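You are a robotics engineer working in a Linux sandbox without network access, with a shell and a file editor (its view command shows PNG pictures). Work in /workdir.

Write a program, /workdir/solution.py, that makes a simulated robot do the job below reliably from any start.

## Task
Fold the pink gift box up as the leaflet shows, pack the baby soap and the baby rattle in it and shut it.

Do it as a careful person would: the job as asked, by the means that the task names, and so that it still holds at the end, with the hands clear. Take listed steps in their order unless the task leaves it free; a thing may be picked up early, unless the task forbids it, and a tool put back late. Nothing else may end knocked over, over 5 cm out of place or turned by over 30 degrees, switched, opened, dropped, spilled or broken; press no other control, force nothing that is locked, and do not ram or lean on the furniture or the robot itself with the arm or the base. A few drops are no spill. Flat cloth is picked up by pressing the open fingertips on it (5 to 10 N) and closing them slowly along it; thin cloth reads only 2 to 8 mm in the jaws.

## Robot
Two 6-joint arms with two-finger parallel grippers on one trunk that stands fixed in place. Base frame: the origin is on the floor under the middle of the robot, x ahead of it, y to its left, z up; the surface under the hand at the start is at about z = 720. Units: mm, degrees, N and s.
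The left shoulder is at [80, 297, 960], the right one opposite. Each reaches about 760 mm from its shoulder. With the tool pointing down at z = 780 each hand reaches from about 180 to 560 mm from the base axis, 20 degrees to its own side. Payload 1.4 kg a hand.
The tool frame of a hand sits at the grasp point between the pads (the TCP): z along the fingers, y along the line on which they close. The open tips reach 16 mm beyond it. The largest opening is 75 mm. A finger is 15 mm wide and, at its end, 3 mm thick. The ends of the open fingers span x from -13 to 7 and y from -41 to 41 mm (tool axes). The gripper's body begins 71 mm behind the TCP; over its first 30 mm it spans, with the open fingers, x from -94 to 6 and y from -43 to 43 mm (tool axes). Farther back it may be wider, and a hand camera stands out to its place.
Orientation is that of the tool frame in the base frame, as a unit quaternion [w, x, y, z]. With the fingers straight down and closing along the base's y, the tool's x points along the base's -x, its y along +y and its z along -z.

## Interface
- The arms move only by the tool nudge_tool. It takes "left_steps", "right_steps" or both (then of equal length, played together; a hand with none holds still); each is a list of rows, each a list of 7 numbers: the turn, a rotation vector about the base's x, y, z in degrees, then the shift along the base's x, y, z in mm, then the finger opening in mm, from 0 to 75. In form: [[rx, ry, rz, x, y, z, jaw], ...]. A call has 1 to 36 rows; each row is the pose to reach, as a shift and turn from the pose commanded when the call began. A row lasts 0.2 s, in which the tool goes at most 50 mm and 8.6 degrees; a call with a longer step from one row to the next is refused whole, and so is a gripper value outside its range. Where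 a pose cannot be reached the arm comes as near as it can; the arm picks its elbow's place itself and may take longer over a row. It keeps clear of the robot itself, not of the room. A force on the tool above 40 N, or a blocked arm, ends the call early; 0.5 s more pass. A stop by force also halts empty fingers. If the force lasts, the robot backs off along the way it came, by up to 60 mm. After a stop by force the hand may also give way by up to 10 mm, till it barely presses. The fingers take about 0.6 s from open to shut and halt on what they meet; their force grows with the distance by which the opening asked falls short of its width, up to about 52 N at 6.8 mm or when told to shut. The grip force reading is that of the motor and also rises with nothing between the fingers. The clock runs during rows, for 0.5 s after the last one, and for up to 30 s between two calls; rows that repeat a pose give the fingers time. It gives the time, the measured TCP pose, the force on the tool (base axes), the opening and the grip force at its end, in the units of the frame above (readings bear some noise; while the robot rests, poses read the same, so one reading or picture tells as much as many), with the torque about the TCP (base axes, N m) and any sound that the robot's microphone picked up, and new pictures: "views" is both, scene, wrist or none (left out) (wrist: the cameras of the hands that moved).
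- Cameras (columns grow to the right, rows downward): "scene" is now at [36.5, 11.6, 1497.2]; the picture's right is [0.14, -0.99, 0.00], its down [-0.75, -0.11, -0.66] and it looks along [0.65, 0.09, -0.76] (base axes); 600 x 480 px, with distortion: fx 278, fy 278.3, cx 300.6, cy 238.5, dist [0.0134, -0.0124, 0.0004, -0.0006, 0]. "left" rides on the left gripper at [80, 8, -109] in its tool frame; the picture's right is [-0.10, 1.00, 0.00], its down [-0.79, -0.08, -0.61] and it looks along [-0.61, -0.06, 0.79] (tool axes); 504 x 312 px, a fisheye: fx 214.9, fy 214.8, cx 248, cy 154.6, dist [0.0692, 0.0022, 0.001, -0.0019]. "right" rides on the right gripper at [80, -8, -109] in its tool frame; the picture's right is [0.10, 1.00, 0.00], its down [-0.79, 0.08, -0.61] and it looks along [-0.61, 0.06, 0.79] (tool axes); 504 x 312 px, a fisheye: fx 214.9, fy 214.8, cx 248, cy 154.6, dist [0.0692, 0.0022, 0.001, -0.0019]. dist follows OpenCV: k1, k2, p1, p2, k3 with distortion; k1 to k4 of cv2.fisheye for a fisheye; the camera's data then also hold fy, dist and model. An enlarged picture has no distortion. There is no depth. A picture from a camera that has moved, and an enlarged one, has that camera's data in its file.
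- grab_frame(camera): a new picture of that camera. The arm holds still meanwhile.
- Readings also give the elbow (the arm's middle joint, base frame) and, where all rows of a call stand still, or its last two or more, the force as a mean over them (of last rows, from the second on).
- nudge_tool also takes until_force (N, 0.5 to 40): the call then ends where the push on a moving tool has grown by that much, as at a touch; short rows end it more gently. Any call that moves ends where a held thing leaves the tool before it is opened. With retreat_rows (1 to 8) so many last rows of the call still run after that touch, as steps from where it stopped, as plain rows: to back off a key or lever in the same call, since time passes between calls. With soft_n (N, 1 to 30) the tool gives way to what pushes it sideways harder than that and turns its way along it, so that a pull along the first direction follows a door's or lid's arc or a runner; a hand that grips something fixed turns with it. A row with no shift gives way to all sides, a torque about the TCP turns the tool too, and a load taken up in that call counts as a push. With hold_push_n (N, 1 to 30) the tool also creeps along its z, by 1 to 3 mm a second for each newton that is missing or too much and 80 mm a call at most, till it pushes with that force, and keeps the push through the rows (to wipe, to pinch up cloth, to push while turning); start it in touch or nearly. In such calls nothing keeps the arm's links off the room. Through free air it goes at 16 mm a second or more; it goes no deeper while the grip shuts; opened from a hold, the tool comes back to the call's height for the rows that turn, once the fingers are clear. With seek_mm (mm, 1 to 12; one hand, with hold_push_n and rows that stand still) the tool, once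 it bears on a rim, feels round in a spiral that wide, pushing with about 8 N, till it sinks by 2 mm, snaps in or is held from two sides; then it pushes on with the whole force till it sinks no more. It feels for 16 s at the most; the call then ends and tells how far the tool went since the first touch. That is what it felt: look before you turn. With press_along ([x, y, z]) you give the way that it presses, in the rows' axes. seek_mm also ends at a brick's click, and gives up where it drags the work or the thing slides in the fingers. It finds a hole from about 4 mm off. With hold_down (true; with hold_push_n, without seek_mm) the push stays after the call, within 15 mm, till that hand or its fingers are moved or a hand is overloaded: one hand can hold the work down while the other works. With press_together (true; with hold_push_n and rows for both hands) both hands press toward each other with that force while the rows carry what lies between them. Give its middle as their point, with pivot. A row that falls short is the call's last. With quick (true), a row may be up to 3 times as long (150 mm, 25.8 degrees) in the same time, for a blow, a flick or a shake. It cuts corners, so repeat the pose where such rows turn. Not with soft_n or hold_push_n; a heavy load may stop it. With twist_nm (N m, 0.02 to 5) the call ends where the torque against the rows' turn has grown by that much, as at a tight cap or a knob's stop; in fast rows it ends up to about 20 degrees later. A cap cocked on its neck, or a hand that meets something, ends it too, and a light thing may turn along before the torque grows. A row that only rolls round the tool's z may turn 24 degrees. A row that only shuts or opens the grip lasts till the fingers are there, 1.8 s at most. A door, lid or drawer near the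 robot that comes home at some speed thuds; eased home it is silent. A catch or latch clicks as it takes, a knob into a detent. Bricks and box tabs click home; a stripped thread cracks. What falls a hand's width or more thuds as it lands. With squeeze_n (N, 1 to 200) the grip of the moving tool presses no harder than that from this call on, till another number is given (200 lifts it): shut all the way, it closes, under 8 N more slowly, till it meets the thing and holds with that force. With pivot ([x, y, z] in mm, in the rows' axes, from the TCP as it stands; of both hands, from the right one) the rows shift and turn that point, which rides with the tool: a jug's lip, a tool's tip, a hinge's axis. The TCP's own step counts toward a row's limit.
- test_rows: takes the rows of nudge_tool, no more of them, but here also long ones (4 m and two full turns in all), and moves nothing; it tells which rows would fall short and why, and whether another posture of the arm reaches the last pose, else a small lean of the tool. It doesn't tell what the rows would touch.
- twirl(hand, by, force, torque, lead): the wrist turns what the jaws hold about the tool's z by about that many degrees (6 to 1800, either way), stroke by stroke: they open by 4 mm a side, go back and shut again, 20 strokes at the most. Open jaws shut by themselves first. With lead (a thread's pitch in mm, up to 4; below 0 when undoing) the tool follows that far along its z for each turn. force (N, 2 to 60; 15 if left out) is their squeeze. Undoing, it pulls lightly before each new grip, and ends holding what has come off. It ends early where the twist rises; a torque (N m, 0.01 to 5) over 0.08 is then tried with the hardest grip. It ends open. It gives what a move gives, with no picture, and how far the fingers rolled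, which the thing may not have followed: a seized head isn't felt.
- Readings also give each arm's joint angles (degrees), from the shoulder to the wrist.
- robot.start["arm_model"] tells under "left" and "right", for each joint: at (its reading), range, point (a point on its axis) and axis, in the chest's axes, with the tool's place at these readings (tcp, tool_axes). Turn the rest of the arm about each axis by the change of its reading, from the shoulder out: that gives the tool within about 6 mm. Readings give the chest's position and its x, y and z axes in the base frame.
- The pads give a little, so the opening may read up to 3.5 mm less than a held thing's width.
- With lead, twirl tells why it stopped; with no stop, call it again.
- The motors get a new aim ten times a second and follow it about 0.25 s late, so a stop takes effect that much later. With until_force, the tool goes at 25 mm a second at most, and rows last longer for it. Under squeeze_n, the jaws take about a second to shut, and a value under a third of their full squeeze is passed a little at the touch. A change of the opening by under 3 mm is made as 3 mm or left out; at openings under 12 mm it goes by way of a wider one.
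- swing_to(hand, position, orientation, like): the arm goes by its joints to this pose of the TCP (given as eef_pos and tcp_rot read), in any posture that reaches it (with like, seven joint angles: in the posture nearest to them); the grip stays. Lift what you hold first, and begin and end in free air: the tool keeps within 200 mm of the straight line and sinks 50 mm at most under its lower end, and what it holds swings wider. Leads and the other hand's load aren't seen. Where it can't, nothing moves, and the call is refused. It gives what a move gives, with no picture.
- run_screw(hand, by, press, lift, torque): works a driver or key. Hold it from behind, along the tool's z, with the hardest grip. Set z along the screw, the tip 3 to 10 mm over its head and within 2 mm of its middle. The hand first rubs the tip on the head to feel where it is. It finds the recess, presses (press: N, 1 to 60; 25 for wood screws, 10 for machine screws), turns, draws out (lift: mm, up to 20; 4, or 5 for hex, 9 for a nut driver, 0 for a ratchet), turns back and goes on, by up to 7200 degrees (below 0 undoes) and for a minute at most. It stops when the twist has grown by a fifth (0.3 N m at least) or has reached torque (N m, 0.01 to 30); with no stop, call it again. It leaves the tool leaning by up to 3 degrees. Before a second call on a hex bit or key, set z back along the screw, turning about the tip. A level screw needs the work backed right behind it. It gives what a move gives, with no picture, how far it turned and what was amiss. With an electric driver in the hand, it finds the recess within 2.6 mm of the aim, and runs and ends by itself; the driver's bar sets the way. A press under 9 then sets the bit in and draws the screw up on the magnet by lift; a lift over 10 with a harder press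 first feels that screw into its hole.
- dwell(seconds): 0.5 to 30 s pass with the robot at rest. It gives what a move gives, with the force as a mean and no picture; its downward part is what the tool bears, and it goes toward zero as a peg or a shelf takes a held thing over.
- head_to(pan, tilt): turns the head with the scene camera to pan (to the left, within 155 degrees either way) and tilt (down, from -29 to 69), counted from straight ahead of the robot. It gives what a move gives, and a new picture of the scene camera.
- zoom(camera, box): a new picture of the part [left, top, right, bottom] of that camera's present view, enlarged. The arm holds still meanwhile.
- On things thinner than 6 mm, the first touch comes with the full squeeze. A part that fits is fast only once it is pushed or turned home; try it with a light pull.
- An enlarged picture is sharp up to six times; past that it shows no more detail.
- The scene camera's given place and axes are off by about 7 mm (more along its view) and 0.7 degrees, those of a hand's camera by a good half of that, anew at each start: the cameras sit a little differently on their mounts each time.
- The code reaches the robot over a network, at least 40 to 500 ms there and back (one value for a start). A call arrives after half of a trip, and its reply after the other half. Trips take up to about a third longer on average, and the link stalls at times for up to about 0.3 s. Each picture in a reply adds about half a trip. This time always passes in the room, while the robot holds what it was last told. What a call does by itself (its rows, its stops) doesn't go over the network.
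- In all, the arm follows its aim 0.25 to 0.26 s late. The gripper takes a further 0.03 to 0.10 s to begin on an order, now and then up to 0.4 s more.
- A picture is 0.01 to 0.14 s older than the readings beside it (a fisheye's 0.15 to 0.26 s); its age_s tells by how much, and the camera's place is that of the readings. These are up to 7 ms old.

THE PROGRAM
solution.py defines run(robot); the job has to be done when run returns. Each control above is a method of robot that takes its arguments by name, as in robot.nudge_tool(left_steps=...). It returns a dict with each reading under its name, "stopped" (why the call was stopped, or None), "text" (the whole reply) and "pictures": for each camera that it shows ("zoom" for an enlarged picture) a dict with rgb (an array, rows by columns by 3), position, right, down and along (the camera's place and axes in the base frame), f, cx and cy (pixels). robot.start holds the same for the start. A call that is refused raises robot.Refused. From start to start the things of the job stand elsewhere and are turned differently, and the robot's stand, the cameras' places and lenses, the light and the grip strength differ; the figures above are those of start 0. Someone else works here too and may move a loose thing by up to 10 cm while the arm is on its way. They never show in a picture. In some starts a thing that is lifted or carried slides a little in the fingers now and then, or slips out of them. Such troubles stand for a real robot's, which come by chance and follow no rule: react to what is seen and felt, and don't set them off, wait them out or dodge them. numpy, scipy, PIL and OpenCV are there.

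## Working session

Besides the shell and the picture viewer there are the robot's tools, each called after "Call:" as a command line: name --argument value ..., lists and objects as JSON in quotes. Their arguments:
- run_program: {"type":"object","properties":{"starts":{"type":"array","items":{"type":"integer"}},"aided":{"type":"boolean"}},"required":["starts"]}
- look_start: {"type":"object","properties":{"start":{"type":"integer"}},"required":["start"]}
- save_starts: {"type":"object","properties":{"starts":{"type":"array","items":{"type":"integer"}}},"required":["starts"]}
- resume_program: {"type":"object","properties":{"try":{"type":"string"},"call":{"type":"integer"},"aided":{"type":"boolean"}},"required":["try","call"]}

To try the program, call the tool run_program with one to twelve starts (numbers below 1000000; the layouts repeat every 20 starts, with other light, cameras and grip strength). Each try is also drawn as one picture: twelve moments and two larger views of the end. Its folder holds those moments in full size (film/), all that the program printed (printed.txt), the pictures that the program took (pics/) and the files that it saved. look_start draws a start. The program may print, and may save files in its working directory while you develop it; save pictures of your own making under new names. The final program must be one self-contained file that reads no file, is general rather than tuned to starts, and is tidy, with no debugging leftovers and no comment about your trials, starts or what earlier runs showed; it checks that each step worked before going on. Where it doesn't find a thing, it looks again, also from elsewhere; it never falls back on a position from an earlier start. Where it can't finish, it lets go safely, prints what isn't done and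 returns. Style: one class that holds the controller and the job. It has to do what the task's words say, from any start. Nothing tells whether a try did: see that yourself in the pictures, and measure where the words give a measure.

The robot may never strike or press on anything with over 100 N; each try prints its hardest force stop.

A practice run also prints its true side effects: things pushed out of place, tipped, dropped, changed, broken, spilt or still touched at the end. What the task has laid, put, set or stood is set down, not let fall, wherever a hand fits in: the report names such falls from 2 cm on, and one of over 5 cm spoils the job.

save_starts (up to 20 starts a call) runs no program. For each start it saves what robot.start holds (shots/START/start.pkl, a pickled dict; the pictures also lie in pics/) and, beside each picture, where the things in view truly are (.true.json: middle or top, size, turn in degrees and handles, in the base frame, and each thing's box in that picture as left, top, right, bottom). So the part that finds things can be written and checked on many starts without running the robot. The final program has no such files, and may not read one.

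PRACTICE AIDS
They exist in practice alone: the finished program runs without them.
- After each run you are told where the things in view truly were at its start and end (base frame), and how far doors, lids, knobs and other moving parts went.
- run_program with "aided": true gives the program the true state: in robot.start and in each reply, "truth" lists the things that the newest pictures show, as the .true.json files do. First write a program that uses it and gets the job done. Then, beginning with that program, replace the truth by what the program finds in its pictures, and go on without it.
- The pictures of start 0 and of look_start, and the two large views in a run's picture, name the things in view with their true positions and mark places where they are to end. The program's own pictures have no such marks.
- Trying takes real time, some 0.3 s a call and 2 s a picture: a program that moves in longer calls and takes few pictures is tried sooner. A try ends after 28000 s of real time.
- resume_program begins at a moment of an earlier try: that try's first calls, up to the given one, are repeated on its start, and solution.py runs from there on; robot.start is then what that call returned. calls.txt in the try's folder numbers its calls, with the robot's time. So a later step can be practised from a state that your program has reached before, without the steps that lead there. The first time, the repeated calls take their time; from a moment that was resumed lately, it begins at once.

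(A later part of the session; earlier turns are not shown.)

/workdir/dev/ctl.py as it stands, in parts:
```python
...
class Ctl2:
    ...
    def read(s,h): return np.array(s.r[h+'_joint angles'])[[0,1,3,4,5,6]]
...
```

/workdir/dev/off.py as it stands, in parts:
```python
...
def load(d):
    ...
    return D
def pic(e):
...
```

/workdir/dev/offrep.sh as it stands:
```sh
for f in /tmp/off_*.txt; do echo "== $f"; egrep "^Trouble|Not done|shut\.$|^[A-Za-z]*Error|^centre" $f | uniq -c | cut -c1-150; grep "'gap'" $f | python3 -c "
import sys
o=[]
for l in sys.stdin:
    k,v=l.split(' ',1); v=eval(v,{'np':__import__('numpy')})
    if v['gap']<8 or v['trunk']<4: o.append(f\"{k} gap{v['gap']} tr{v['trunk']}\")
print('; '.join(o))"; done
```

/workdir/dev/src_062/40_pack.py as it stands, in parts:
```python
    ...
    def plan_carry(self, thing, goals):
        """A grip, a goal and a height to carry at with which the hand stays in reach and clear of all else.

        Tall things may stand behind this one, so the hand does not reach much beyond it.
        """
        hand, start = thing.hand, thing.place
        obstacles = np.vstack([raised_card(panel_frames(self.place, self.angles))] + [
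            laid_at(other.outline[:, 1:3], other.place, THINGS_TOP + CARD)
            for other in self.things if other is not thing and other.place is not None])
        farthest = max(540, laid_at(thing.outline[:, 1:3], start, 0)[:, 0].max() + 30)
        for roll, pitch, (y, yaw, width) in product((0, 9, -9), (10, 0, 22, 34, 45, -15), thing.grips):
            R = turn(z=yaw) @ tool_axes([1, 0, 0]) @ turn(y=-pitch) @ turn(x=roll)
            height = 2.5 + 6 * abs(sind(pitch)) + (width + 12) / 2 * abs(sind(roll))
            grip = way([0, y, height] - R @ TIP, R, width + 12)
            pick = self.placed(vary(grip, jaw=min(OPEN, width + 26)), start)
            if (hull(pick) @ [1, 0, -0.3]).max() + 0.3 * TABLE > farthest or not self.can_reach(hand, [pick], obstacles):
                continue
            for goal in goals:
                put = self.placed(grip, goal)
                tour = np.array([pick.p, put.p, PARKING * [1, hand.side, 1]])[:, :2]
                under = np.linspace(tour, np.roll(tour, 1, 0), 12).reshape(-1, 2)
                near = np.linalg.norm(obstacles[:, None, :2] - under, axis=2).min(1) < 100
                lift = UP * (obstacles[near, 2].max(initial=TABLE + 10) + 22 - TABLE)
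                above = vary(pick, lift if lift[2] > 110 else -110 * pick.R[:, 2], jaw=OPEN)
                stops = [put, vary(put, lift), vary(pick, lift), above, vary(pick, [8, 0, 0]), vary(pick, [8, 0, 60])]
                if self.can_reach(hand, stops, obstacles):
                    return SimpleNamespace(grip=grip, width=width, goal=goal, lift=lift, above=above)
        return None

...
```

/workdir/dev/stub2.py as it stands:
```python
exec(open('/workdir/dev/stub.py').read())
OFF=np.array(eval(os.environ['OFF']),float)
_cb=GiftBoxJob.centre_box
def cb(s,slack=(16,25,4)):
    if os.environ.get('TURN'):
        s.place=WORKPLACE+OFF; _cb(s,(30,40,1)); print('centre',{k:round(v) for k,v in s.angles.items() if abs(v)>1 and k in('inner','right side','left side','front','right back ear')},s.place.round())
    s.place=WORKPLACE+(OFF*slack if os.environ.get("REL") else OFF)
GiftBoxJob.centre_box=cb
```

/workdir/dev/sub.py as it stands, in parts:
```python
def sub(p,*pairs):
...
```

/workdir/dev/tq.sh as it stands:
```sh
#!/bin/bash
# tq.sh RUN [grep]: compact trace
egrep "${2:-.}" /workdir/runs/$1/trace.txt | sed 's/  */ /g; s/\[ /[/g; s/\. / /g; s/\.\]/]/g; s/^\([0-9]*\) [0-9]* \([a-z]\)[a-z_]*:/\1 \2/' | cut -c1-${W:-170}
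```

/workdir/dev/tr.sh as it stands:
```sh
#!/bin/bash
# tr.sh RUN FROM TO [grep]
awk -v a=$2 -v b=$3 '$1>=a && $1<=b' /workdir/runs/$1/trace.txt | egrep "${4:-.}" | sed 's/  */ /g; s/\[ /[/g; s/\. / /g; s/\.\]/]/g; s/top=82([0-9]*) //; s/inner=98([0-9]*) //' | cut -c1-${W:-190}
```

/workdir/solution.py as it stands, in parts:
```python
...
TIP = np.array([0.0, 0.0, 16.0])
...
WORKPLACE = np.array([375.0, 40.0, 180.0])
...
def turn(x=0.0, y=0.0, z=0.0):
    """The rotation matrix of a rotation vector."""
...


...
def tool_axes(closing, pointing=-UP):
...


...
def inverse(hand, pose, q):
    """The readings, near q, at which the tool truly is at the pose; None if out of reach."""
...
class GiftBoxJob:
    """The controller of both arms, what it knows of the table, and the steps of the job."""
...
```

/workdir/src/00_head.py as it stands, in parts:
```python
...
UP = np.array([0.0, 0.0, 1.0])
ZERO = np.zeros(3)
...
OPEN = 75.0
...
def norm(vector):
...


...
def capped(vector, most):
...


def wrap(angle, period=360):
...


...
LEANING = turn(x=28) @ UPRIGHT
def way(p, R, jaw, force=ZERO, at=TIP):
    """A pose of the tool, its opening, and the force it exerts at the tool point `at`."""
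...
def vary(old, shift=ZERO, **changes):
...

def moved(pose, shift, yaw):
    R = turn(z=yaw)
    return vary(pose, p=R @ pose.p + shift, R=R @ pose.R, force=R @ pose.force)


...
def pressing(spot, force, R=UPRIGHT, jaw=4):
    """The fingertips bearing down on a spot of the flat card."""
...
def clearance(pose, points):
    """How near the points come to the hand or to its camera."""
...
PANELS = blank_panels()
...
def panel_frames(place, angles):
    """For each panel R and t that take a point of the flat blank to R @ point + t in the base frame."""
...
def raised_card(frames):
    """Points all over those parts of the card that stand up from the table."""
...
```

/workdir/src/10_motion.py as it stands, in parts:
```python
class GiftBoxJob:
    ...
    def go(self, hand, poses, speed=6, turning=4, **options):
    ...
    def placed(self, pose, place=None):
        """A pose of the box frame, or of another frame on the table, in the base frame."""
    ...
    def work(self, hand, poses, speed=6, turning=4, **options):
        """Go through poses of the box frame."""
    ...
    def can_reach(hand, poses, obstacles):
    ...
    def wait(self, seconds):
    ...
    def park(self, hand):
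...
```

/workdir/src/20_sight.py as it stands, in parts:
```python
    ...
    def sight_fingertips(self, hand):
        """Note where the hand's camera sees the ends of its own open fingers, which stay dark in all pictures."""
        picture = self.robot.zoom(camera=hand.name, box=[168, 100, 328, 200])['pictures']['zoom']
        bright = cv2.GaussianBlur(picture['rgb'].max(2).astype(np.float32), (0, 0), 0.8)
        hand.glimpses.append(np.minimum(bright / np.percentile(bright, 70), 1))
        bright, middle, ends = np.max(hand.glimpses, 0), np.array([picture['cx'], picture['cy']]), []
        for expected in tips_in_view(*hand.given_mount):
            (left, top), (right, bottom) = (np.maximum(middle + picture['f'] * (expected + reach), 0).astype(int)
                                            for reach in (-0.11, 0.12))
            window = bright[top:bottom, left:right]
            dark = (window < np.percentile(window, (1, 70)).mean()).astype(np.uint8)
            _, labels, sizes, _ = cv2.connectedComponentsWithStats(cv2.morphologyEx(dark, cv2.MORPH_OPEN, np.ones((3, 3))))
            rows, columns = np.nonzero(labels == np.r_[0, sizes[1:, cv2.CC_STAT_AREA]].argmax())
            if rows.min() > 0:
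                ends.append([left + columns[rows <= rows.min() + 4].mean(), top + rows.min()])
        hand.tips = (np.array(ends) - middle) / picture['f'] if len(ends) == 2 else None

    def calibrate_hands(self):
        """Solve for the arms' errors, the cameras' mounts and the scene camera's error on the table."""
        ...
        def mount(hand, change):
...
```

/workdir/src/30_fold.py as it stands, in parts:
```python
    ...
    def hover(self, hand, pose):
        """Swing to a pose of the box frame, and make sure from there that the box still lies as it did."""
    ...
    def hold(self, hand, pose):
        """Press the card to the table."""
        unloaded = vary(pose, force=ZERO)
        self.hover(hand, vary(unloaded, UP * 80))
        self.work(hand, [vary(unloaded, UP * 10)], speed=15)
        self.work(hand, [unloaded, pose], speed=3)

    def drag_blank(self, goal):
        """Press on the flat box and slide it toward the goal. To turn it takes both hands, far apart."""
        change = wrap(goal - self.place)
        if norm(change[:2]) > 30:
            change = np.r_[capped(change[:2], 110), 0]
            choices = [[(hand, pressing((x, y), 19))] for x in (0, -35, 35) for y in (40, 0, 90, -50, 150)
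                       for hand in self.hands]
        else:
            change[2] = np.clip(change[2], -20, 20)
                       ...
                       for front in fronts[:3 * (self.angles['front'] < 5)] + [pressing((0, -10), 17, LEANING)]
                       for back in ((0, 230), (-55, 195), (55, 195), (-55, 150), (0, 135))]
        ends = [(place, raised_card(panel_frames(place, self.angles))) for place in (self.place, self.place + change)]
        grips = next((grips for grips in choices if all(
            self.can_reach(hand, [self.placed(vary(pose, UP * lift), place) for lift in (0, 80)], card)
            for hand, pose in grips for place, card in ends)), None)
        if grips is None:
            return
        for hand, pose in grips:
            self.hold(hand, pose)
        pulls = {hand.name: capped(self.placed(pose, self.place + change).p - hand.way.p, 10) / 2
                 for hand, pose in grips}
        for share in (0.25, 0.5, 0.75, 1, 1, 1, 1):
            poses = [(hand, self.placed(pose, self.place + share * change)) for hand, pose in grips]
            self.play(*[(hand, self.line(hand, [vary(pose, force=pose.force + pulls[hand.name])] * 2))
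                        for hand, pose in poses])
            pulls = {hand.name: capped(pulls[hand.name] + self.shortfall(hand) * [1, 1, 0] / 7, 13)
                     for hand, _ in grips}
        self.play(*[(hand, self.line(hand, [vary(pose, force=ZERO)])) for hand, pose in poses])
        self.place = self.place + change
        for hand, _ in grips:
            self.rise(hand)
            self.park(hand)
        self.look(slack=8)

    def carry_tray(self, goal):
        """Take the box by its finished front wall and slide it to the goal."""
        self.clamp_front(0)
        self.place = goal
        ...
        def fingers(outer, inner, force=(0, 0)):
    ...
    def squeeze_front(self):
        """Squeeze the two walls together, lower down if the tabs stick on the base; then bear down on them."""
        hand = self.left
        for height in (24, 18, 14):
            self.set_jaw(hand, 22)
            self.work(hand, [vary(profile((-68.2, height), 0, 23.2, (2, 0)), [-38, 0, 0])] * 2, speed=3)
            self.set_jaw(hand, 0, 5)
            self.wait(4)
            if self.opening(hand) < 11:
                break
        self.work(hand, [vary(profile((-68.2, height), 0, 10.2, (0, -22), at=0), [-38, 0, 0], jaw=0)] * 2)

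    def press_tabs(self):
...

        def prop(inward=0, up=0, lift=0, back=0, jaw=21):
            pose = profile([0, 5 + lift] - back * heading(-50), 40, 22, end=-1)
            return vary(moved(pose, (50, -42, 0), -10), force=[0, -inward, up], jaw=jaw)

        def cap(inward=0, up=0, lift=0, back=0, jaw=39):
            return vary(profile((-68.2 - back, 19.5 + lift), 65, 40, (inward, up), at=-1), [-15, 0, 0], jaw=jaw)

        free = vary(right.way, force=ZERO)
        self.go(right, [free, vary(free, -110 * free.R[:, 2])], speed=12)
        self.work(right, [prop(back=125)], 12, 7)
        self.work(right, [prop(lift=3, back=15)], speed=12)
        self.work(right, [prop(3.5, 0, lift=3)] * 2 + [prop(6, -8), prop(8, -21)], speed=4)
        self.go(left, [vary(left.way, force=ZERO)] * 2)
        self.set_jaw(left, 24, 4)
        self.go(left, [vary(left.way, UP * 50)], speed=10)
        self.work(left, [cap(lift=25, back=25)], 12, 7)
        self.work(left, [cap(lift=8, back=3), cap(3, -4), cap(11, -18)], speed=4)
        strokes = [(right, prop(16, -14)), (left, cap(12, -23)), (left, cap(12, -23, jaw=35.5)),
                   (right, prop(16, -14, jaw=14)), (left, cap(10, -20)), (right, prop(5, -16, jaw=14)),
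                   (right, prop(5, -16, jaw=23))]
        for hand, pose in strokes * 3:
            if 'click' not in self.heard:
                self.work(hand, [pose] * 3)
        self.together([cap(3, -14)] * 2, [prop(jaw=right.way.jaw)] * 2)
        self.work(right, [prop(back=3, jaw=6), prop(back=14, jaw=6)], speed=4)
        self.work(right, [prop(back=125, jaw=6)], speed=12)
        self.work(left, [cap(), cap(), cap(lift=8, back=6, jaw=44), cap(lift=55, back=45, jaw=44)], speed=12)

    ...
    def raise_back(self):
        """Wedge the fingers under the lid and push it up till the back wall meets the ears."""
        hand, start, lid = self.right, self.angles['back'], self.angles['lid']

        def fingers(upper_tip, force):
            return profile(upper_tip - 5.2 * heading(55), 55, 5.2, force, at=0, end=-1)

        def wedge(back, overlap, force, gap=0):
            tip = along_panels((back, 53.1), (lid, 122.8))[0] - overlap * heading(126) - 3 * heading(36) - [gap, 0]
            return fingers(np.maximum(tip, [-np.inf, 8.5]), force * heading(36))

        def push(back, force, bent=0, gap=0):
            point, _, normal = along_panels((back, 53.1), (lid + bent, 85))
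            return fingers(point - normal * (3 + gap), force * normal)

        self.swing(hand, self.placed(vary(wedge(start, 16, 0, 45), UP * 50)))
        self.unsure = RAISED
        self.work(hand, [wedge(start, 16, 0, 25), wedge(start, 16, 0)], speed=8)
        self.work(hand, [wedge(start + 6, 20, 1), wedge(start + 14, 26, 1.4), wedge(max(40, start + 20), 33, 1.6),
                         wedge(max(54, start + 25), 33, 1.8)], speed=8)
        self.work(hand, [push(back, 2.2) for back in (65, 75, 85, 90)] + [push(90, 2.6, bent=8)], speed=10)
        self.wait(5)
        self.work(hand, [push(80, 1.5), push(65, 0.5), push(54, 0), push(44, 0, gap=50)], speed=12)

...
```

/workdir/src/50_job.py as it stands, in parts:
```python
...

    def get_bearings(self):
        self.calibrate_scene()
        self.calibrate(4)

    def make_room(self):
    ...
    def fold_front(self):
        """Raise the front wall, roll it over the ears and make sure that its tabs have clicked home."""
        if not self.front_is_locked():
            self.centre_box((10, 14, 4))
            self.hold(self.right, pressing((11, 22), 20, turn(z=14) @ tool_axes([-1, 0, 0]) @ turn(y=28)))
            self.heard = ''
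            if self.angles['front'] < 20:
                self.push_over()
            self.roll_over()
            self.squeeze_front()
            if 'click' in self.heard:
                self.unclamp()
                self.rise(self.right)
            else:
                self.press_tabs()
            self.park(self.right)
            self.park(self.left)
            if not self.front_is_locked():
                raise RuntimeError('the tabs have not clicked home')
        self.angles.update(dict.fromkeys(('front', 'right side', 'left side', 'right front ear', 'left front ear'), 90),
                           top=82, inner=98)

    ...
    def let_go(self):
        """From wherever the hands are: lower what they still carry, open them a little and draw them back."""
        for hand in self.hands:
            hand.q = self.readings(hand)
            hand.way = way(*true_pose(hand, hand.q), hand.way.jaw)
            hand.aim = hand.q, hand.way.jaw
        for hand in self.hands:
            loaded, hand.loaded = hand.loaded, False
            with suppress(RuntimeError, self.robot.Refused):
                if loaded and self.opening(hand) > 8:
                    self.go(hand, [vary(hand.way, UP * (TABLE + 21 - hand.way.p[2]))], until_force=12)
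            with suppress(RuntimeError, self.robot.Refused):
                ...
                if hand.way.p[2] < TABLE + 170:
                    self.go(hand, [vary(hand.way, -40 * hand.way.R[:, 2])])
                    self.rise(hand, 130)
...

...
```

```bash
cd /workdir; W=150 dev/tq.sh 063_start53 | head -30
```

```text
524 s1184 l [-37 -68 25][-37 -45 25] j22 g4 F[3 -3 7] [381 40 180] eFR=90 eBL=85 eBR=88 sR=90.7 front=90.5 top=97.7 inner=58.9 eFL=90 sL=90.1 
525 s1185 l [-38 -68 25][-38 -45 25] j22 g3 F[-5 3 5] [381 40 180] 
526 s1186 l [-37 -67 25][-37 -48 25] j19 g42 F[-2 -1 3] [381 40 180] top=89.1 inner=72.1 
527 s1187 [381 40 180] top=86.6 inner=75.7 
528 s1184 l [-37 -70 26][-37 -46 26] j22 g4 F[0 -1 -1] [381 40 180] eFR=89.5 front=88.5 inner=69.8 eFL=89.5 
529 s1185 l [-37 -68 23][-37 -45 23] j22 g2 F[-1 -1 5] [381 40 180] top=89.4 inner=69 
530 s1186 l [-37 -67 23][-37 -48 23] j18 g41 F[0 -3 7] [381 40 180] front=90.2 top=83.4 inner=80.4 
531 s1187 [381 40 179] top=80.9 inner=84.2 
532 s1184 l [-38 -70 24][-38 -46 25] j22 g3 F[0 -1 0] [381 40 179] front=88.3 inner=77.8 
534 s1185 l [-38 -68 19][-38 -45 19] j22 g2 F[3 -3 4] [381 40 179] top=85.3 inner=76 
535 s1186 l [-38 -67 18][-38 -49 18] j17 g34 F[2 -4 5] [381 40 179] eFR=90 front=90.5 top=76.4 inner=91.1 eFL=90 
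536 s1187 [381 40 179] front=90 top=69.3 inner=110.8 
537 s1190 l [-38 -68 18][-38 -58 19] j9 g48 F[-1 2 21] [381 40 179] 
538 p1204 r [-1 71 97][5 73 97] j5 g0 F[1 -2 -2] [382 40 179] top=69.8 inner=110.3 
539 p1205 r [66 26 108][69 42 95] j19 g0 F[-3 -2 -2] [382 40 179] 
540 p1206 r [54 -43 30][57 -28 17] j19 g0 F[3 3 2] [382 40 180] 
541 p1207 r [48 -61 19][51 -45 5] j21 g0 F[3 13 26] [381 41 179] 
542 p1208 l [-39 -70 18][-39 -60 18] j9 g48 F[-1 2 0] [381 41 179] 
543 p1209 l [-39 -77 17][-39 -52 17] j24 g0 F[-3 2 0] [381 41 179] top=73.1 inner=106.7 
544 p1210 l [-39 -77 60][-39 -52 60] j24 g0 F[1 0 -3] [381 41 179] top=73.7 inner=106.2 
545 p1211 l [-13 -96 37][-14 -77 72] j39 g0 F[4 1 2] [381 42 179] top=74.3 inner=105.6 
546 p1212 l [-11 -68 15][-12 -50 53] j40 g10 F[1 -9 21] [381 42 179] front=90.5 top=89.6 inner=90.8 click, click
547 p1219 l [-12 -69 15][-12 -51 52] j40 g9 F[3 -4 18] r [48 -61 18][51 -45 3] j21 g0 F[2 5 5] [381 42 179] top=91 inner=89.5 
548 p1220 r [54 -43 20][55 -35 13] j10 g0 F[-2 -2 -3] [381 42 179] inner=88.1 
549 p1221 r [61 25 109][62 31 104] j7 g0 F[-4 -2 -1] [381 42 179] 
550 p1222 l [-17 -113 69][-17 -94 110] j44 g0 F[-1 2 -2] [382 40 180] front=89.5 
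552 932 r [86 419 203][88 495 203] j75 g0 F[1 -1 -2] [382 40 180] 
554 936 l [86 -416 204][85 -339 205] j75 g0 F[-4 -1 2] [382 40 180] 
557 LOOK [1] err [1.6 -0.9 -0.1] front=90(90) top=33(91) inner=81(88) 
```

```bash
cd /workdir; cat > dev/ed1.py <<'EOF'
from sub import sub
sub('/workdir/src/00_head.py',
 ('''def moved(pose, shift, yaw):''','''def backed(pose, distance):
    """The pose drawn back along the fingers."""
    return vary(pose, -distance * pose.R[:, 2])


def moved(pose, shift, yaw):'''))
sub('/workdir/src/30_fold.py',
 ("for height in (24, 18, 14):","for height in (19, 13, 9):"),
 ("            self.wait(4)\n","            self.wait(5)\n"),
 ("        self.hover(hand, vary(unloaded, UP * 80))\n","        self.hover(hand, backed(unloaded, 85))\n"),
 (("        free = vary(right.way, force=ZERO)\n","        self.work(right, [prop(back=125)], 12, 7)"),
  '''        free = vary(right.way, force=ZERO)
        self.go(right, [free, backed(free, 110)], speed=12)
'''),
 (("        strokes = [(right, prop(16, -14))","        for hand, pose in strokes"),
  '''        strokes = [(right, prop(16, -14)), (left, cap(12, -23)), (left, cap(12, -23, jaw=35.5)),
                   (right, prop(8, -16)), (left, cap(10, -20))]
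'''),
 ("[prop(jaw=right.way.jaw)] * 2","[prop()] * 2"),
 (("    def drag_blank(self, goal):","        for hand, pose in grips:\n            self.hold"),
 '''    def drag_grips(self, goal):
        """Ways to press on the blank, best first, each with the change of place that it is good for.

        To turn the blank takes both hands, far apart.
        """
        change = wrap(goal - self.place)
        if norm(change[:2]) < 30:
            fronts = [pressing((0, -150), 17), pressing((0, -95), 17), pressing((0, -95), 17, LEANING)]
            inside = [pressing((0, -10), 17, LEANING), pressing((0, 15), 17, LEANING), pressing((0, 0), 17)]
            for front, back in product(fronts * (self.angles['front'] < 5) + inside,
                                       ((0, 230), (-55, 195), (55, 195), (-55, 150), (0, 135))):
                yield [(self.left, front), (self.right, pressing(back, 17))], np.clip(change, -30 + 10 * UP, 30 - 10 * UP)
        for x, y, hand in product((0, -35, 35), (40, 0, 90, -50, 150), self.hands):
            yield [(hand, pressing((x, y), 19))], np.r_[capped(change[:2], 110), 0]

    def drag_blank(self, goal):
        """Press on the flat box and slide it toward the goal."""
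        for grips, change in self.drag_grips(goal):
            if all(self.can_reach(hand, [self.placed(stop, place) for stop in (pose, backed(pose, 85))],
                                  raised_card(panel_frames(place, self.angles)))
                   for hand, pose in grips for place in (self.place, self.place + change)):
                break
        else:
            return
'''))
sub('/workdir/src/40_pack.py',
 ("above = vary(pick, lift if lift[2] > 110 else -110 * pick.R[:, 2], jaw=OPEN)","above = vary(vary(pick, lift) if lift[2] > 110 else backed(pick, 110), jaw=OPEN)"),
 ("width + 26","width + 36"))
sub('/workdir/src/50_job.py',
 ("[vary(hand.way, -40 * hand.way.R[:, 2])]","[backed(hand.way, 40)]"))
EOF
cd dev; python3 ed1.py; cd ..; grep -n "36" src/40_pack.py | head; cat dev/stub.py
```

```text
12:                                  for angle in range(0, 360, 20)]) for radius in thing.mark + np.array([-2.5, 2.5]))
84:            pick = self.placed(vary(grip, jaw=min(OPEN, width + 36)), start)
119:        pick = self.placed(vary(plan.grip, jaw=min(OPEN, plan.width + 36)), thing.place)
exec(open('/workdir/dev/clear.py').read())
GiftBoxJob.check_pin=lambda s:0
_pt=GiftBoxJob.press_tabs
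def pt(s): _pt(s); s.heard+='click, click'
GiftBoxJob.press_tabs=pt
```

```bash
cd /workdir; cat > dev/ed1.py <<'EOF'
from sub import sub
sub('/workdir/src/30_fold.py',
 ('''                yield [(self.left, front), (self.right, pressing(back, 17))], np.clip(change, -30 + 10 * UP, 30 - 10 * UP)
''','''                yield ([(self.left, front), (self.right, pressing(back, 17))],
                       np.r_[change[:2], np.clip(change[2], -20, 20)])
'''))
sub('/workdir/src/20_sight.py',
 ('''            _, labels, sizes, _ = cv2.connectedComponentsWithStats(cv2.morphologyEx(dark, cv2.MORPH_OPEN, np.ones((3, 3))))
''','''            dark = cv2.morphologyEx(dark, cv2.MORPH_OPEN, np.ones((3, 3)))
            _, labels, sizes, _ = cv2.connectedComponentsWithStats(dark)
'''),
 ('''            self.park(hand)
        self.calibrate_hands()
''','''            self.park(hand)
        self.calibrate_hands()
        for hand in self.hands:
            if len(hand.views) < 3 or norm(hand.mount[0] - hand.given_mount[0]) > 18:
                raise RuntimeError(f'the pictures of the {hand.name} hand do not agree')
'''))
sub('/workdir/src/50_job.py',
 ('''    def get_bearings(self):
''','''    def get_bearings(self):
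        for hand in self.hands:
            hand.views, hand.glimpses = [], []
'''))
EOF
cd dev; python3 ed1.py; cd ..; ./b2.sh dev/j3.py; rm -f /tmp/off_*; (OFF=5,17,-6 python3 dev/dry3.py 4 /workdir/dev/stub2.py > /tmp/off_a.txt 2>&1 & OFF=-15,25,-8 python3 dev/dry3.py 5 /workdir/dev/stub2.py > /tmp/off_b.txt 2>&1; wait;  OFF=0,0,0 python3 dev/dry3.py 4 /workdir/dev/stub2.py > /tmp/off_c.txt 2>&1 & OFF=15,-25,8 python3 dev/dry3.py 5 /workdir/dev/stub2.py > /tmp/off_d.txt 2>&1; wait); bash dev/offrep.sh
python3 - <<'EOF'
import pickle,glob,numpy as np
for d in sorted(glob.glob('/workdir/runs/06[2]*')+glob.glob('/workdir/runs/059*')):
    e=pickle.load(open(d+'/rec.pkl','rb'))['end']
    print(d[-11:],[np.round(h['mount'][0]-h['given_mount'][0],0).tolist() for h in e['hands']],end=' | ')
EOF
```

```text
== /tmp/off_a.txt
      5 Trouble in the step "lock the front wall": the right hand cannot reach [368.  29. 747.]
      1 Not done: lock the front wall; fold the wings and the flap; raise the back wall; pack the things; shut the lid

== /tmp/off_b.txt
      5 Trouble in the step "lock the front wall": the right hand cannot reach [350.   4. 801.]
      1 Not done: lock the front wall; fold the wings and the flap; raise the back wall; pack the things; shut the lid
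reach_down:right0 gap81 tr0; pinch_ear:right0 gap58 tr1
== /tmp/off_c.txt
      1 The box is folded, packed and shut.

== /tmp/off_d.txt
      1 The box is folded, packed and shut.

059_start20 [[-3.0, -1.0, 6.0], [-5.0, 1.0, 6.0]] | 059_start22 [[0.0, 4.0, -4.0], [3.0, -2.0, 7.0]] | 059_start23 [[-7.0, 2.0, 2.0], [-4.0, 4.0, 4.0]] | 059_start25 [[-1.0, 2.0, -0.0], [-2.0, -5.0, 5.0]] | 059_start26 [[1.0, -2.0, 2.0], [0.0, -1.0, -5.0]] | 059_start27 [[3.0, -0.0, -4.0], [4.0, -0.0, 2.0]] | 059_start28 [[-2.0, -0.0, -2.0], [2.0, -2.0, -4.0]] | 059_start30 [[-1.0, 2.0, 4.0], [-1.0, 1.0, -4.0]] | 059_start32 [[7.0, -3.0, 0.0], [7.0, -2.0, 2.0]] | 059_start35 [[-3.0, 0.0, -3.0], [-2.0, -3.0, -3.0]] | 059_start36 [[3.0, 1.0, -6.0], [-2.0, 2.0, 0.0]] | 059_start38 [[-2.0, -2.0, 4.0], [1.0, -1.0, 4.0]] | 062_start41 [[0.0, -4.0, -4.0], [-0.0, -1.0, -1.0]] | 062_start43 [[-1.0, 0.0, 2.0], [2.0, -2.0, -2.0]] | 062_start44 [[5.0, -2.0, 1.0], [-0.0, -1.0, -1.0]] | 062_start47 [[0.0, 7.0, 1.0], [5.0, 0.0, 4.0]] | 062_start49 [[1.0, -1.0, 4.0], [-3.0, 5.0, 1.0]] | 062_start51 [[-5.0, -1.0, 5.0], [5.0, 1.0, -4.0]] | 062_start53 [[-4.0, 1.0, 0.0], [-4.0, 1.0, 5.0]] | 062_start54 [[-3.0, -1.0, 5.0], [2.0, 3.0, 2.0]] | 062_start55 [[2.0, 1.0, -3.0], [2.0, -2.0, -1.0]] | 062_start56 [[7.0, -1.0, -10.0], [-16.0, 1.0, 22.0]] | 062_start57 [[-8.0, 4.0, 8.0], [1.0, -3.0, -0.0]] | 062_start58 [[-7.0, -0.0, 6.0], [4.0, 4.0, 1.0]] | 
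```

```bash
cd /workdir; cat > /tmp/r1.py <<'EOF'
import pickle,numpy as np
G={'__name__':'x'}; exec(compile(open('/workdir/solution.py').read(),'solution.py','exec'),G); globals().update(G)
S=pickle.load(open('/workdir/shots/4/start.pkl','rb'))
s=GiftBoxJob(SimpleNamespace(start=S)); h=s.right; print(h.limits)
np.set_printoptions(suppress=True,precision=0,linewidth=200)
for spot,yaw,lean in (((11,22),14,28),((11,22),20,28),((11,22),8,28),((11,30),14,28),((11,22),14,34),((0,22),14,28),((20,22),14,28)):
  print(spot,yaw,lean)
  for off in ((0,0,0),(5,17,-6),(-15,25,-8),(15,25,-8),(15,25,8),(-15,25,8),(0,14,-4),(-10,14,-4)):
    s.place=WORKPLACE+off
    p=s.placed(pressing(spot, 20, turn(z=yaw) @ tool_axes([-1, 0, 0]) @ turn(y=lean)))
    q=[inverse(h,x,h.home) for x in (p,backed(p,85))]
    print('  ',off,*q) if spot==(11,22) and yaw==14 and lean==28 else print([int(x is not None) for x in q],end='')
  print()
EOF
python3 /tmp/r1.py
```

```text
[[-147.  -87.   22.  -87.    3. -117.]
 [ 172.  117.  174.   87.  177.  117.]]
(11, 22) 14 28
   (0, 0, 0) [ 31.  49. 106.  16.  63. 109.] [ 25.  37. 106.  31.  62. 102.]
   (5, 17, -6) None [ 28.  35. 110.  25.  63. 112.]
   (-15, 25, -8) None None
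   (15, 25, -8) None [ 29.  36. 108.  24.  64. 115.]
   (15, 25, 8) [ 32.  56.  89.  29.  62. 101.] [26. 46. 89. 43. 62. 95.]
   (-15, 25, 8) [ 34.  52.  98.  23.  62. 103.] [28. 41. 98. 37. 62. 97.]
   (0, 14, -4) [ 33.  48. 107.  12.  64. 116.] [ 27.  35. 109.  26.  63. 109.]
   (-10, 14, -4) [ 34.  47. 110.  10.  64. 117.] [ 28.  33. 112.  25.  63. 110.]

(11, 22) 20 28
[1, 1][1, 1][1, 1][1, 1][1, 1][1, 1][1, 1][1, 1]
(11, 22) 8 28
[1, 1][0, 0][0, 0][0, 0][1, 1][1, 1][0, 1][0, 0]
(11, 30) 14 28
[1, 1][0, 1][0, 1][0, 1][1, 1][1, 1][1, 1][1, 1]
(11, 22) 14 34
[1, 1][0, 1][0, 1][0, 1][1, 1][1, 1][1, 1][1, 1]
(0, 22) 14 28
[1, 1][1, 1][0, 1][0, 1][1, 1][1, 1][1, 1][1, 1]
(20, 22) 14 28
[1, 1][0, 1][0, 0][0, 1][1, 1][1, 1][1, 1][0, 1]
```

```bash
cd /workdir; cat >> /tmp/r1.py <<'EOF'
s.place=WORKPLACE
ang={**s.angles,**{n:88 for n in PANELS if 'ear' in n or 'side' in n}}
card=raised_card(panel_frames(s.place,ang))
for spot,yaw,lean in (((11,22),14,28),((11,22),20,28),((13,22),20,28),((15,22),20,28),((17,22),20,28),((11,22),18,28),((14,22),18,28)):
    p=s.placed(pressing(spot, 20, turn(z=yaw) @ tool_axes([-1, 0, 0]) @ turn(y=lean)))
    print(spot,yaw,[round(clearance(vary(backed(p,b),[dx,0,0]),card),1) for b in (0,40) for dx in (-6,0,6)])
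EOF
python3 /tmp/r1.py | tail -7; grep -n "roll_over\|push_over" /tmp/off_c.txt | head
```

```text
(11, 22) 14 [np.float64(-5.7), np.float64(-2.8), np.float64(-7.8), np.float64(11.0), np.float64(13.9), np.float64(8.9)]
(11, 22) 20 [np.float64(-3.7), np.float64(-8.5), np.float64(-13.2), np.float64(13.0), np.float64(8.3), np.float64(3.5)]
(13, 22) 20 [np.float64(-3.4), np.float64(-6.9), np.float64(-11.6), np.float64(13.3), np.float64(9.8), np.float64(5.1)]
(15, 22) 20 [np.float64(-5.3), np.float64(-5.3), np.float64(-10.0), np.float64(11.4), np.float64(11.4), np.float64(6.7)]
(17, 22) 20 [np.float64(-7.1), np.float64(-3.7), np.float64(-8.5), np.float64(9.6), np.float64(13.0), np.float64(8.3)]
(11, 22) 18 [np.float64(-2.9), np.float64(-6.5), np.float64(-11.4), np.float64(13.8), np.float64(10.2), np.float64(5.3)]
(14, 22) 18 [np.float64(-5.7), np.float64(-4.1), np.float64(-9.0), np.float64(11.0), np.float64(12.6), np.float64(7.8)]
41:push_over:left4 {'gap': 16, 'trunk': 81, 'joint': np.float64(22.8), 'pitch': 0, 'j': 'l3'}
42:roll_over:left4 {'gap': 26, 'trunk': 103, 'joint': np.float64(38.9), 'pitch': 0, 'j': 'l3'}
```

```bash
cd /workdir; sed -i 's/pressing((11, 22), 20, turn(z=14)/pressing((15, 22), 20, turn(z=19)/' src/50_job.py; ./b2.sh dev/j3.py; rm -f /tmp/off_*; (OFF=5,17,-6 python3 dev/dry3.py 4 /workdir/dev/stub2.py > /tmp/off_a.txt 2>&1 & OFF=-15,25,-8 python3 dev/dry3.py 5 /workdir/dev/stub2.py > /tmp/off_b.txt 2>&1; wait;  OFF=0,0,0 python3 dev/dry3.py 4 /workdir/dev/stub2.py > /tmp/off_c.txt 2>&1 & OFF=15,-25,8 python3 dev/dry3.py 5 /workdir/dev/stub2.py > /tmp/off_d.txt 2>&1; wait); bash dev/offrep.sh;  grep -n "roll_over\|push_over\|squeeze_f" /tmp/off_[cd].txt
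cat > /tmp/r2.py <<'EOF'
import pickle,numpy as np
G={'__name__':'x'}; exec(compile(open('/workdir/solution.py').read(),'solution.py','exec'),G); globals().update(G)
S=pickle.load(open('/workdir/shots/4/start.pkl','rb'))
s=GiftBoxJob(SimpleNamespace(start=S))
np.set_printoptions(suppress=True,precision=0,linewidth=200)
base={**s.angles,**{n:88 for n in PANELS if 'ear' in n or 'side' in n}}
for ang in ({'front':52,'top':30,'inner':70},{'front':45,'top':42,'inner':25},{'front':0,'inner':12}):
  for off in ((5,17,-6),(-15,20,-8),(15,25,8),(0,-20,8),(0,40,0)):
    s.place=WORKPLACE+off; s.angles={**base,**ang}
    for grips, change in s.drag_grips(WORKPLACE):
        if all(s.can_reach(hand, [s.placed(stop, place) for stop in (pose, backed(pose, 85))], raised_card(panel_frames(place, s.angles))) for hand, pose in grips for place in (s.place, s.place + change)):
            print(ang['front'],off,[(h.name,p.p+p.R@TIP,round(p.R[2,2],2)) for h,p in grips],change); break
    else: print(ang,off,None)
EOF
python3 /tmp/r2.py
```

```text
== /tmp/off_a.txt
      1 The box is folded, packed and shut.

== /tmp/off_b.txt
      5 Trouble in the step "lock the front wall": the right hand cannot reach [344.  38. 747.]
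      1 Not done: lock the front wall; fold the wings and the flap; raise the back wall; pack the things; shut the lid
reach_down:right0 gap81 tr0; pinch_ear:right0 gap58 tr1
== /tmp/off_c.txt
      1 The box is folded, packed and shut.

== /tmp/off_d.txt
      1 The box is folded, packed and shut.

/tmp/off_c.txt:41:push_over:left4 {'gap': 19, 'trunk': 81, 'joint': np.float64(22.8), 'pitch': 0, 'j': 'l3'}
/tmp/off_c.txt:42:roll_over:left4 {'gap': 24, 'trunk': 103, 'joint': np.float64(38.9), 'pitch': 0, 'j': 'l3'}
/tmp/off_c.txt:44:squeeze_front:left4 {'gap': 26, 'trunk': 128, 'joint': np.float64(39.9), 'pitch': 0, 'j': 'l3'}
/tmp/off_d.txt:47:push_over:left4 {'gap': 19, 'trunk': 64, 'joint': np.float64(24.2), 'pitch': 0, 'j': 'l3'}
/tmp/off_d.txt:48:roll_over:left4 {'gap': 24, 'trunk': 91, 'joint': np.float64(36.2), 'pitch': 0, 'j': 'l3'}
/tmp/off_d.txt:50:squeeze_front:left4 {'gap': 26, 'trunk': 135, 'joint': np.float64(37.4), 'pitch': 0, 'j': 'l3'}
52 (5, 17, -6) [('left', array([0., 0., 3.]), np.float64(-1.0)), ('right', array([  0., 230.,   3.]), np.float64(-1.0))] [ -5. -17.   6.]
52 (-15, 20, -8) [('left', array([0., 0., 3.]), np.float64(-1.0)), ('right', array([  0., 230.,   3.]), np.float64(-1.0))] [ 15. -20.   8.]
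52 (15, 25, 8) [('left', array([0., 0., 3.]), np.float64(-1.0)), ('right', array([  0., 230.,   3.]), np.float64(-1.0))] [-15. -25.  -8.]
52 (0, -20, 8) [('left', array([0., 0., 3.]), np.float64(-1.0)), ('right', array([  0., 230.,   3.]), np.float64(-1.0))] [ 0. 20. -8.]
52 (0, 40, 0) [('left', array([0., 0., 3.]), np.float64(-1.0))] [  0. -40.   0.]
45 (5, 17, -6) [('left', array([0., 0., 3.]), np.float64(-1.0)), ('right', array([  0., 230.,   3.]), np.float64(-1.0))] [ -5. -17.   6.]
45 (-15, 20, -8) [('left', array([0., 0., 3.]), np.float64(-1.0)), ('right', array([  0., 230.,   3.]), np.float64(-1.0))] [ 15. -20.   8.]
45 (15, 25, 8) [('left', array([0., 0., 3.]), np.float64(-1.0)), ('right', array([  0., 230.,   3.]), np.float64(-1.0))] [-15. -25.  -8.]
45 (0, -20, 8) [('left', array([0., 0., 3.]), np.float64(-1.0)), ('right', array([  0., 230.,   3.]), np.float64(-1.0))] [ 0. 20. -8.]
45 (0, 40, 0) [('left', array([0., 0., 3.]), np.float64(-1.0))] [  0. -40.   0.]
0 (5, 17, -6) [('left', array([  0., -95.,   3.]), np.float64(-0.88)), ('right', array([  0., 230.,   3.]), np.float64(-1.0))] [ -5. -17.   6.]
0 (-15, 20, -8) [('left', array([  0., -95.,   3.]), np.float64(-0.88)), ('right', array([  0., 230.,   3.]), np.float64(-1.0))] [ 15. -20.   8.]
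0 (15, 25, 8) [('left', array([  0., -95.,   3.]), np.float64(-0.88)), ('right', array([  0., 230.,   3.]), np.float64(-1.0))] [-15. -25.  -8.]
0 (0, -20, 8) [('left', array([  0., -95.,   3.]), np.float64(-0.88)), ('right', array([  0., 230.,   3.]), np.float64(-1.0))] [ 0. 20. -8.]
0 (0, 40, 0) [('left', array([0., 0., 3.]), np.float64(-1.0))] [  0. -40.   0.]
```

```bash
cd /workdir; sed -i 's/inside = \[pressing((0, -10), 17, LEANING), pressing((0, 15), 17, LEANING), pressing((0, 0), 17)\]/inside = [pressing((0, -10), 17, LEANING), pressing((0, 0), 17)]/' src/30_fold.py; W=150 dev/tr.sh 062_start43 218 226; echo; W=150 dev/tr.sh 062_start47 258 266; echo;  W=150 dev/tr.sh 062_start51 272 280
```

```text
219 375 fold_up:1041 l [70 -49 81][147 -49 80] j75 g0 F[-2 3 -1] [385 42 180] 
222 LOOK fold_up:1041 [1] err [-1.3 1.2 -0.3] 
223 379 land:989 l [32 -48 13][108 -48 11] j75 g0 F[3 -2 1] [385 42 180] 
224 381 land:990 l [34 -50 0][110 -51 -3] j75 g0 F[2 0 31] [385 42 180] 
225 386 sweep_over:1028 l [40 -48 7][65 -48 26] j30 g1 F[6 -3 2] [385 42 180] sR=133.7 eFR=-0.8 
225 TROUBLE RuntimeError('stopped in row 21 (left hand): the force on the tool passed its limit at 40 N (the readings are from after the stop); the co
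226 388 let_go:1658 l [42 -49 9][67 -48 28] j30 g1 F[-2 1 0] [386 42 179] sR=128.9 

258 374 pinch_up:1006 l [72 -46 10][147 -46 20] j75 g0 F[1 0 -2] [381 38 -180] 
261 LOOK fold_up:1051 [1] err [-1.1 0 0.3] sR=20(19) 
262 377 land:989 l [71 -49 12][147 -50 11] j75 g0 F[-2 2 -2] [381 38 -180] 
263 379 land:990 l [72 -51 -1][148 -51 -3] j75 g0 F[1 0 30] [381 38 -180] 
264 381 pinch_up:998 l [72 -50 2][138 -50 0] j66 g14 F[2 1 28] [380 38 -180] 
265 384 pinch_up:1005 l [74 -49 5][117 -49 36] j52 g0 F[0 0 2] [382 37 180] sR=66.6 
265 TROUBLE RuntimeError('stopped in row 10 (left hand): the force on the tool passed its limit at 40 N (the readings are from after the stop); the co
266 385 let_go:1658 l [74 -49 6][117 -49 37] j52 g0 F[1 0 2] [390 36 179] sR=32.4 

272 445 pinch_up:1005 l [-113 -47 35][-69 -47 4] j52 g3 F[-5 1 14] [376 33 -178] sR=90.3 sL=67.5 
273 449 pinch_up:1006 l [-140 -49 15][-65 -49 6] j75 g0 F[1 0 -3] [376 33 -178] sL=33.7 
276 LOOK fold_up:1051 [1] err [-0.7 -0.3 -0.4] top=-0(4) inner=14(9) sL=34(34) 
277 452 land:989 l [-141 -46 11][-65 -46 12] j75 g0 F[7 -4 0] [376 33 -178] 
278 454 land:990 l [-131 -47 -2][-55 -48 2] j74 g0 F[3 -1 30] [376 33 -178] 
279 456 sweep_over:1028 l [-117 -45 9][-62 -45 3] j54 g0 F[4 -4 1] [370 32 -178] sL=52.7 
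279 TROUBLE RuntimeError('stopped in row 8 (left hand): the force on the tool passed its limit at 40 N (the readings are from after the stop); the com
280 458 let_go:1658 l [-115 -44 10][-61 -44 5] j54 g0 F[3 -3 0] [360 30 -177] sL=35.2 
```

```bash
cd /workdir; W=190 dev/tr.sh 062_start51 840 1200 'FIND|PLAN|TROUBLE|touch_down|put_down' | cut -c1-170 | head -60
```

```text
845 FIND locate:1298 baby soap scene True [420.5 390 -88 ] err [1 -1.3 1 ] true [402 391 729 -89 0]
846 FIND locate:1298 baby rattle scene True [540 -441 121] err [-3.2 1.9 -5 ] true [565 -427 729 126 0]
846 PLAN baby soap (50, array([2.5, -20.2, 24 ]), array([14.9, -0.8, 90.3]), array([413.8, 19.6, 180.3]), array([0 , 0 , 77.5]))
850 FIND pick_up:1381 baby soap left True [420.5 391 -90 ] err [1 -0.3 -1 ] true [402 391 729 -89 0]
852 1478 touch_down:1368 l [-20 -391 36][-22 -315 25] j75 g0 F[0 1 1] [379 37 -180] 
853 1480 touch_down:1370 l [-29 -391 18][-30 -316 7] j75 g0 F[4 1 0] [379 37 -180] 
854 1481 touch_down:1371 l [-26 -389 11][-27 -314 0] j75 g0 F[0 -1 13] [379 37 -180] 
860 1495 put_down:1404 l [-55 -2 84][-4 0 76] j50 g3 F[4 -3 0] [379 37 -180] 
861 1497 touch_down:1368 l [-52 -1 35][-1 0 28] j50 g4 F[0 0 0] [379 37 -180] 
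862 1498 touch_down:1370 l [-66 -1 18][-14 1 11] j50 g3 F[5 -3 2] [379 37 -180] 
863 1500 touch_down:1371 l [-67 0 15][-15 2 8] j51 g7 F[0 -1 9] [379 37 -180] 
864 1501 put_down:1407 l [-66 1 15][-14 3 7] j51 g7 F[0 0 -2] [379 37 -180] 
865 1503 put_down:1409 l [-71 1 15][-9 2 6] j62 g0 F[-1 1 -1] [379 37 -180] 
866 1505 put_down:1410 l [-73 -1 34][-10 0 25] j62 g0 F[1 -1 -2] [379 37 -180] 
867 1506 put_down:1411 l [-66 -1 86][-4 1 76] j62 g0 F[0 0 -2] [379 37 -180] 
872 FIND locate:1298 baby soap scene True [420.8 22.6 179 ] err [0.2 -0.9 -3 ] true [420 41 732 -178 0]
873 FIND locate:1298 baby rattle scene True [540 -440 121] err [-3.2 2.9 -5 ] true [565 -427 729 126 0]
873 PLAN baby rattle None
874 PLAN baby rattle (52, array([0 , 2.8, 19.3]), array([-7.9, -7.9, -89.8]), array([370., -391., 90]), array([0., 0., 32]))
878 FIND pick_up:1381 baby rattle right True [541 -442 -3] err [-2.2 0.9 -129 ] true [565 -427 729 126 0]
883 FIND locate:1298 baby soap scene True [420.8 22.6 -180 ] err [0.2 -0.9 -2 ] true [420 41 732 -178 0]
884 FIND locate:1298 baby rattle scene True [540 -441 121] err [-3.2 1.9 -5 ] true [565 -427 729 126 0]
884 PLAN baby rattle None
885 PLAN baby rattle (52, array([0 , 2.8, 19.3]), array([-7.9, -7.9, -89.8]), array([370., -391., 90]), array([0., 0., 32]))
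889 FIND pick_up:1381 baby rattle right True [540 -442 -3] err [-3.2 0.9 -129 ] true [565 -427 729 126 0]
894 FIND locate:1298 baby soap scene True [420.8 22.6 -177 ] err [0.2 -0.9 1 ] true [420 41 732 -178 0]
895 FIND locate:1298 baby rattle scene True [540 -440 120] err [-3.2 2.9 -6 ] true [565 -427 729 126 0]
895 PLAN baby rattle None
896 PLAN baby rattle (52, array([0 , 2.8, 19.3]), array([-7.9, -7.9, -89.8]), array([370., -391., 90]), array([0., 0., 32]))
900 FIND pick_up:1381 baby rattle right True [540 -442 -3] err [-3.2 0.9 -129 ] true [565 -427 729 126 0]
905 FIND locate:1298 baby soap scene True [420.8 22.6 179 ] err [0.2 -0.9 -3 ] true [420 41 732 -178 0]
906 FIND locate:1298 baby rattle scene True [540 -441 121] err [-3.2 1.9 -5 ] true [565 -427 729 126 0]
906 PLAN baby rattle None
907 PLAN baby rattle (52, array([0 , 2.8, 19.3]), array([-7.9, -7.9, -89.8]), array([370., -391., 90]), array([0., 0., 32]))
911 FIND pick_up:1381 baby rattle right True [541 -443 -3] err [-2.2 -0.1 -129 ] true [565 -427 729 126 0]
916 FIND locate:1298 baby soap scene True [420.8 22.6 -177 ] err [0.2 -0.9 1 ] true [420 41 732 -178 0]
917 FIND locate:1298 baby rattle scene True [540 -440 120] err [-3.2 2.9 -6 ] true [565 -427 729 126 0]
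917 PLAN baby rattle None
918 PLAN baby rattle (52, array([0 , 2.8, 19.3]), array([-7.9, -7.9, -89.8]), array([370., -391., 90]), array([0., 0., 32]))
922 FIND pick_up:1381 baby rattle right True [540 -442 -3] err [-3.2 0.9 -129 ] true [565 -427 729 126 0]
927 FIND locate:1298 baby soap scene True [420.8 22.6 -180 ] err [0.2 -0.9 -2 ] true [420 41 732 -178 0]
928 FIND locate:1298 baby rattle scene True [540 -440 120] err [-3.2 2.9 -6 ] true [565 -427 729 126 0]
928 PLAN baby rattle None
929 PLAN baby rattle (52, array([0 , 2.8, 19.3]), array([-7.9, -7.9, -89.8]), array([370., -391., 90]), array([0., 0., 32]))
933 FIND pick_up:1381 baby rattle right True [541 -443 -2] err [-2.2 -0.1 -128 ] true [565 -427 729 126 0]
938 FIND locate:1298 baby soap scene True [421.8 22.6 -178 ] err [1.2 -0.9 0 ] true [420 41 732 -178 0]
939 FIND locate:1298 baby rattle scene True [540 -441 121] err [-3.2 1.9 -5 ] true [565 -427 729 126 0]
939 PLAN baby rattle None
940 PLAN baby rattle (52, array([0 , 2.8, 19.3]), array([-7.9, -7.9, -89.8]), array([370., -391., 90]), array([0., 0., 32]))
944 FIND pick_up:1381 baby rattle right True [541 -442 -2] err [-2.2 0.9 -128 ] true [565 -427 729 126 0]
945 TROUBLE RuntimeError('the things do not lie in the box') ['pack:1621']
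953 FIND locate:1298 baby soap scene True [420.8 22.6 -178 ] err [0.2 -0.9 0 ] true [420 41 732 -178 0]
954 FIND locate:1298 baby rattle scene True [540 -441 121] err [-3.2 1.9 -5 ] true [565 -427 729 126 0]
954 PLAN baby rattle None
955 PLAN baby rattle (52, array([0 , 2.8, 19.3]), array([-7.9, -7.9, -89.8]), array([370., -391., 90]), array([0., 0., 32]))
959 FIND pick_up:1381 baby rattle right True [541 -442 -3] err [-2.2 0.9 -129 ] true [565 -427 729 126 0]
964 FIND locate:1298 baby soap scene True [420.8 22.6 -178 ] err [0.2 -0.9 0 ] true [420 41 732 -178 0]
965 FIND locate:1298 baby rattle scene True [540 -441 121] err [-3.2 1.9 -5 ] true [565 -427 729 126 0]
965 PLAN baby rattle None
966 PLAN baby rattle (52, array([0 , 2.8, 19.3]), array([-7.9, -7.9, -89.8]), array([370., -391., 90]), array([0., 0., 32]))
```

```bash
cd /workdir; cat dev/off.py; ls runs/062_start51/pics | egrep '^(87[2-8])'; W=170 dev/tr.sh 062_start51 1030 1300 'FIND pick|TROUBLE' | tail -8
```

```text
# offline helpers: load(run dir) -> rec with rgb attached
import pickle,glob,os,sys,numpy as np,cv2
sys.path.insert(0,'/workdir/dev'); from mont import mont
np.set_printoptions(precision=2,suppress=True,linewidth=190)
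def source(*extra):
    return ''.join(open(f).read() for f in sorted(glob.glob('/workdir/src/*.py'))+list(extra))
exec(compile(source(),'src','exec'))
def load(d):
    D=pickle.load(open(d+'/rec.pkl','rb')); F=sorted(glob.glob(d+'/pics/*.png'),key=lambda f:int(os.path.basename(f).split('_')[0]))
    if 'start' not in D: D['start']=pickle.load(open(sorted(glob.glob('/workdir/runs/05[0]_start'+d.split('start')[1]+'/rec.pkl'))[0],'rb'))['start']
    P=[(e,k) for e in D['log'] for k in e['reply']['pictures']]; F=F[len(F)-len(P):]
    for (e,k),f in zip(P,F):
        assert f.endswith(k+'.png'),(f,k); e['reply']['pictures'][k]['file']=f
    return D
def pic(e):
    p=dict(list(e['reply']['pictures'].values())[0]); p['rgb']=cv2.imread(p['file'])[...,::-1].copy(); return p
class Stub:
    Refused=KeyError
    def __init__(s,start): s.start=start
def restore(s,st):
    import copy; st=copy.deepcopy(st)
    for k,v in st.items():
        if k=='hands':
            for h,d in zip(s.hands,v): vars(h).update(d)
        elif k=='overview': s.overview=SimpleNamespace(**v,pink=np.zeros((480,600)))
        elif k=='places':
            for t,p in zip(s.things,v): t.place=p
        else: setattr(s,k,v)
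    return s
def jobof(D,st=None): return restore(GiftBoxJob(Stub(D['start'])),st or D['end'])
def camof(s,D,i):
    e=D['log'][i]; p=pic(e); name=e['kw'].get('camera','scene'); hand={'left':s.left,'right':s.right}.get(name)
    s.reply=[x for x in D['log'][:i+1] if 'left_opening' in x['reply']][-1]['reply']
    if hand:
        hand.sent=e['state']['hands'][hand.side<0]['sent']; P,R=s.felt_pose(hand); P,R=P+R@hand.mount[0],R@hand.mount[1]
    else: P,R=p['position']+s.head_shift,s.head_turn@squared_up([p[k] for k in('right','down','along')])
    return s.developed(p,P,R,hand)
874_zoom.json
874_zoom.png
875_left.json
875_left.png
1036 FIND pick_up:1381 baby rattle right True [540 -443 -3] err [-3.2 -0.1 -129 ] true [565 -427 729 126 0]
1037 TROUBLE RuntimeError('the things do not lie in the box') ['pack:1621']
1051 FIND pick_up:1381 baby rattle right True [541 -442 -2] err [-2.2 0.9 -128 ] true [565 -427 729 126 0]
1062 FIND pick_up:1381 baby rattle right True [541 -442 124] err [-2.2 0.9 -2 ] true [565 -427 729 126 0]
1089 FIND pick_up:1381 baby rattle right True [375 -393 -90] err [-4 0.9 178 ] true [406 -393 729 92 0]
1099 FIND pick_up:1381 baby rattle right True [376 -392 92] err [-3 1.9 0 ] true [406 -393 729 92 0]
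```

```bash
cd /workdir; cat > /tmp/v1.py <<'EOF'
import sys; sys.path.insert(0,'/workdir/dev')
from off import *
D=load('/workdir/runs/062_start51'); ims=[]
for n in (873,878,1089):
    e=D['log'][n-1]; p=pic(e); im=p['rgb']; ims.append(cv2.resize(im,(600,int(600*im.shape[0]/im.shape[1]))))
H=max(i.shape[0] for i in ims)
cv2.imwrite('/workdir/pics/v1.png',np.hstack([np.pad(i,((0,H-i.shape[0]),(0,0),(0,0))) for i in ims])[...,::-1])
EOF
python3 /tmp/v1.py
```

```text
(no output)
```

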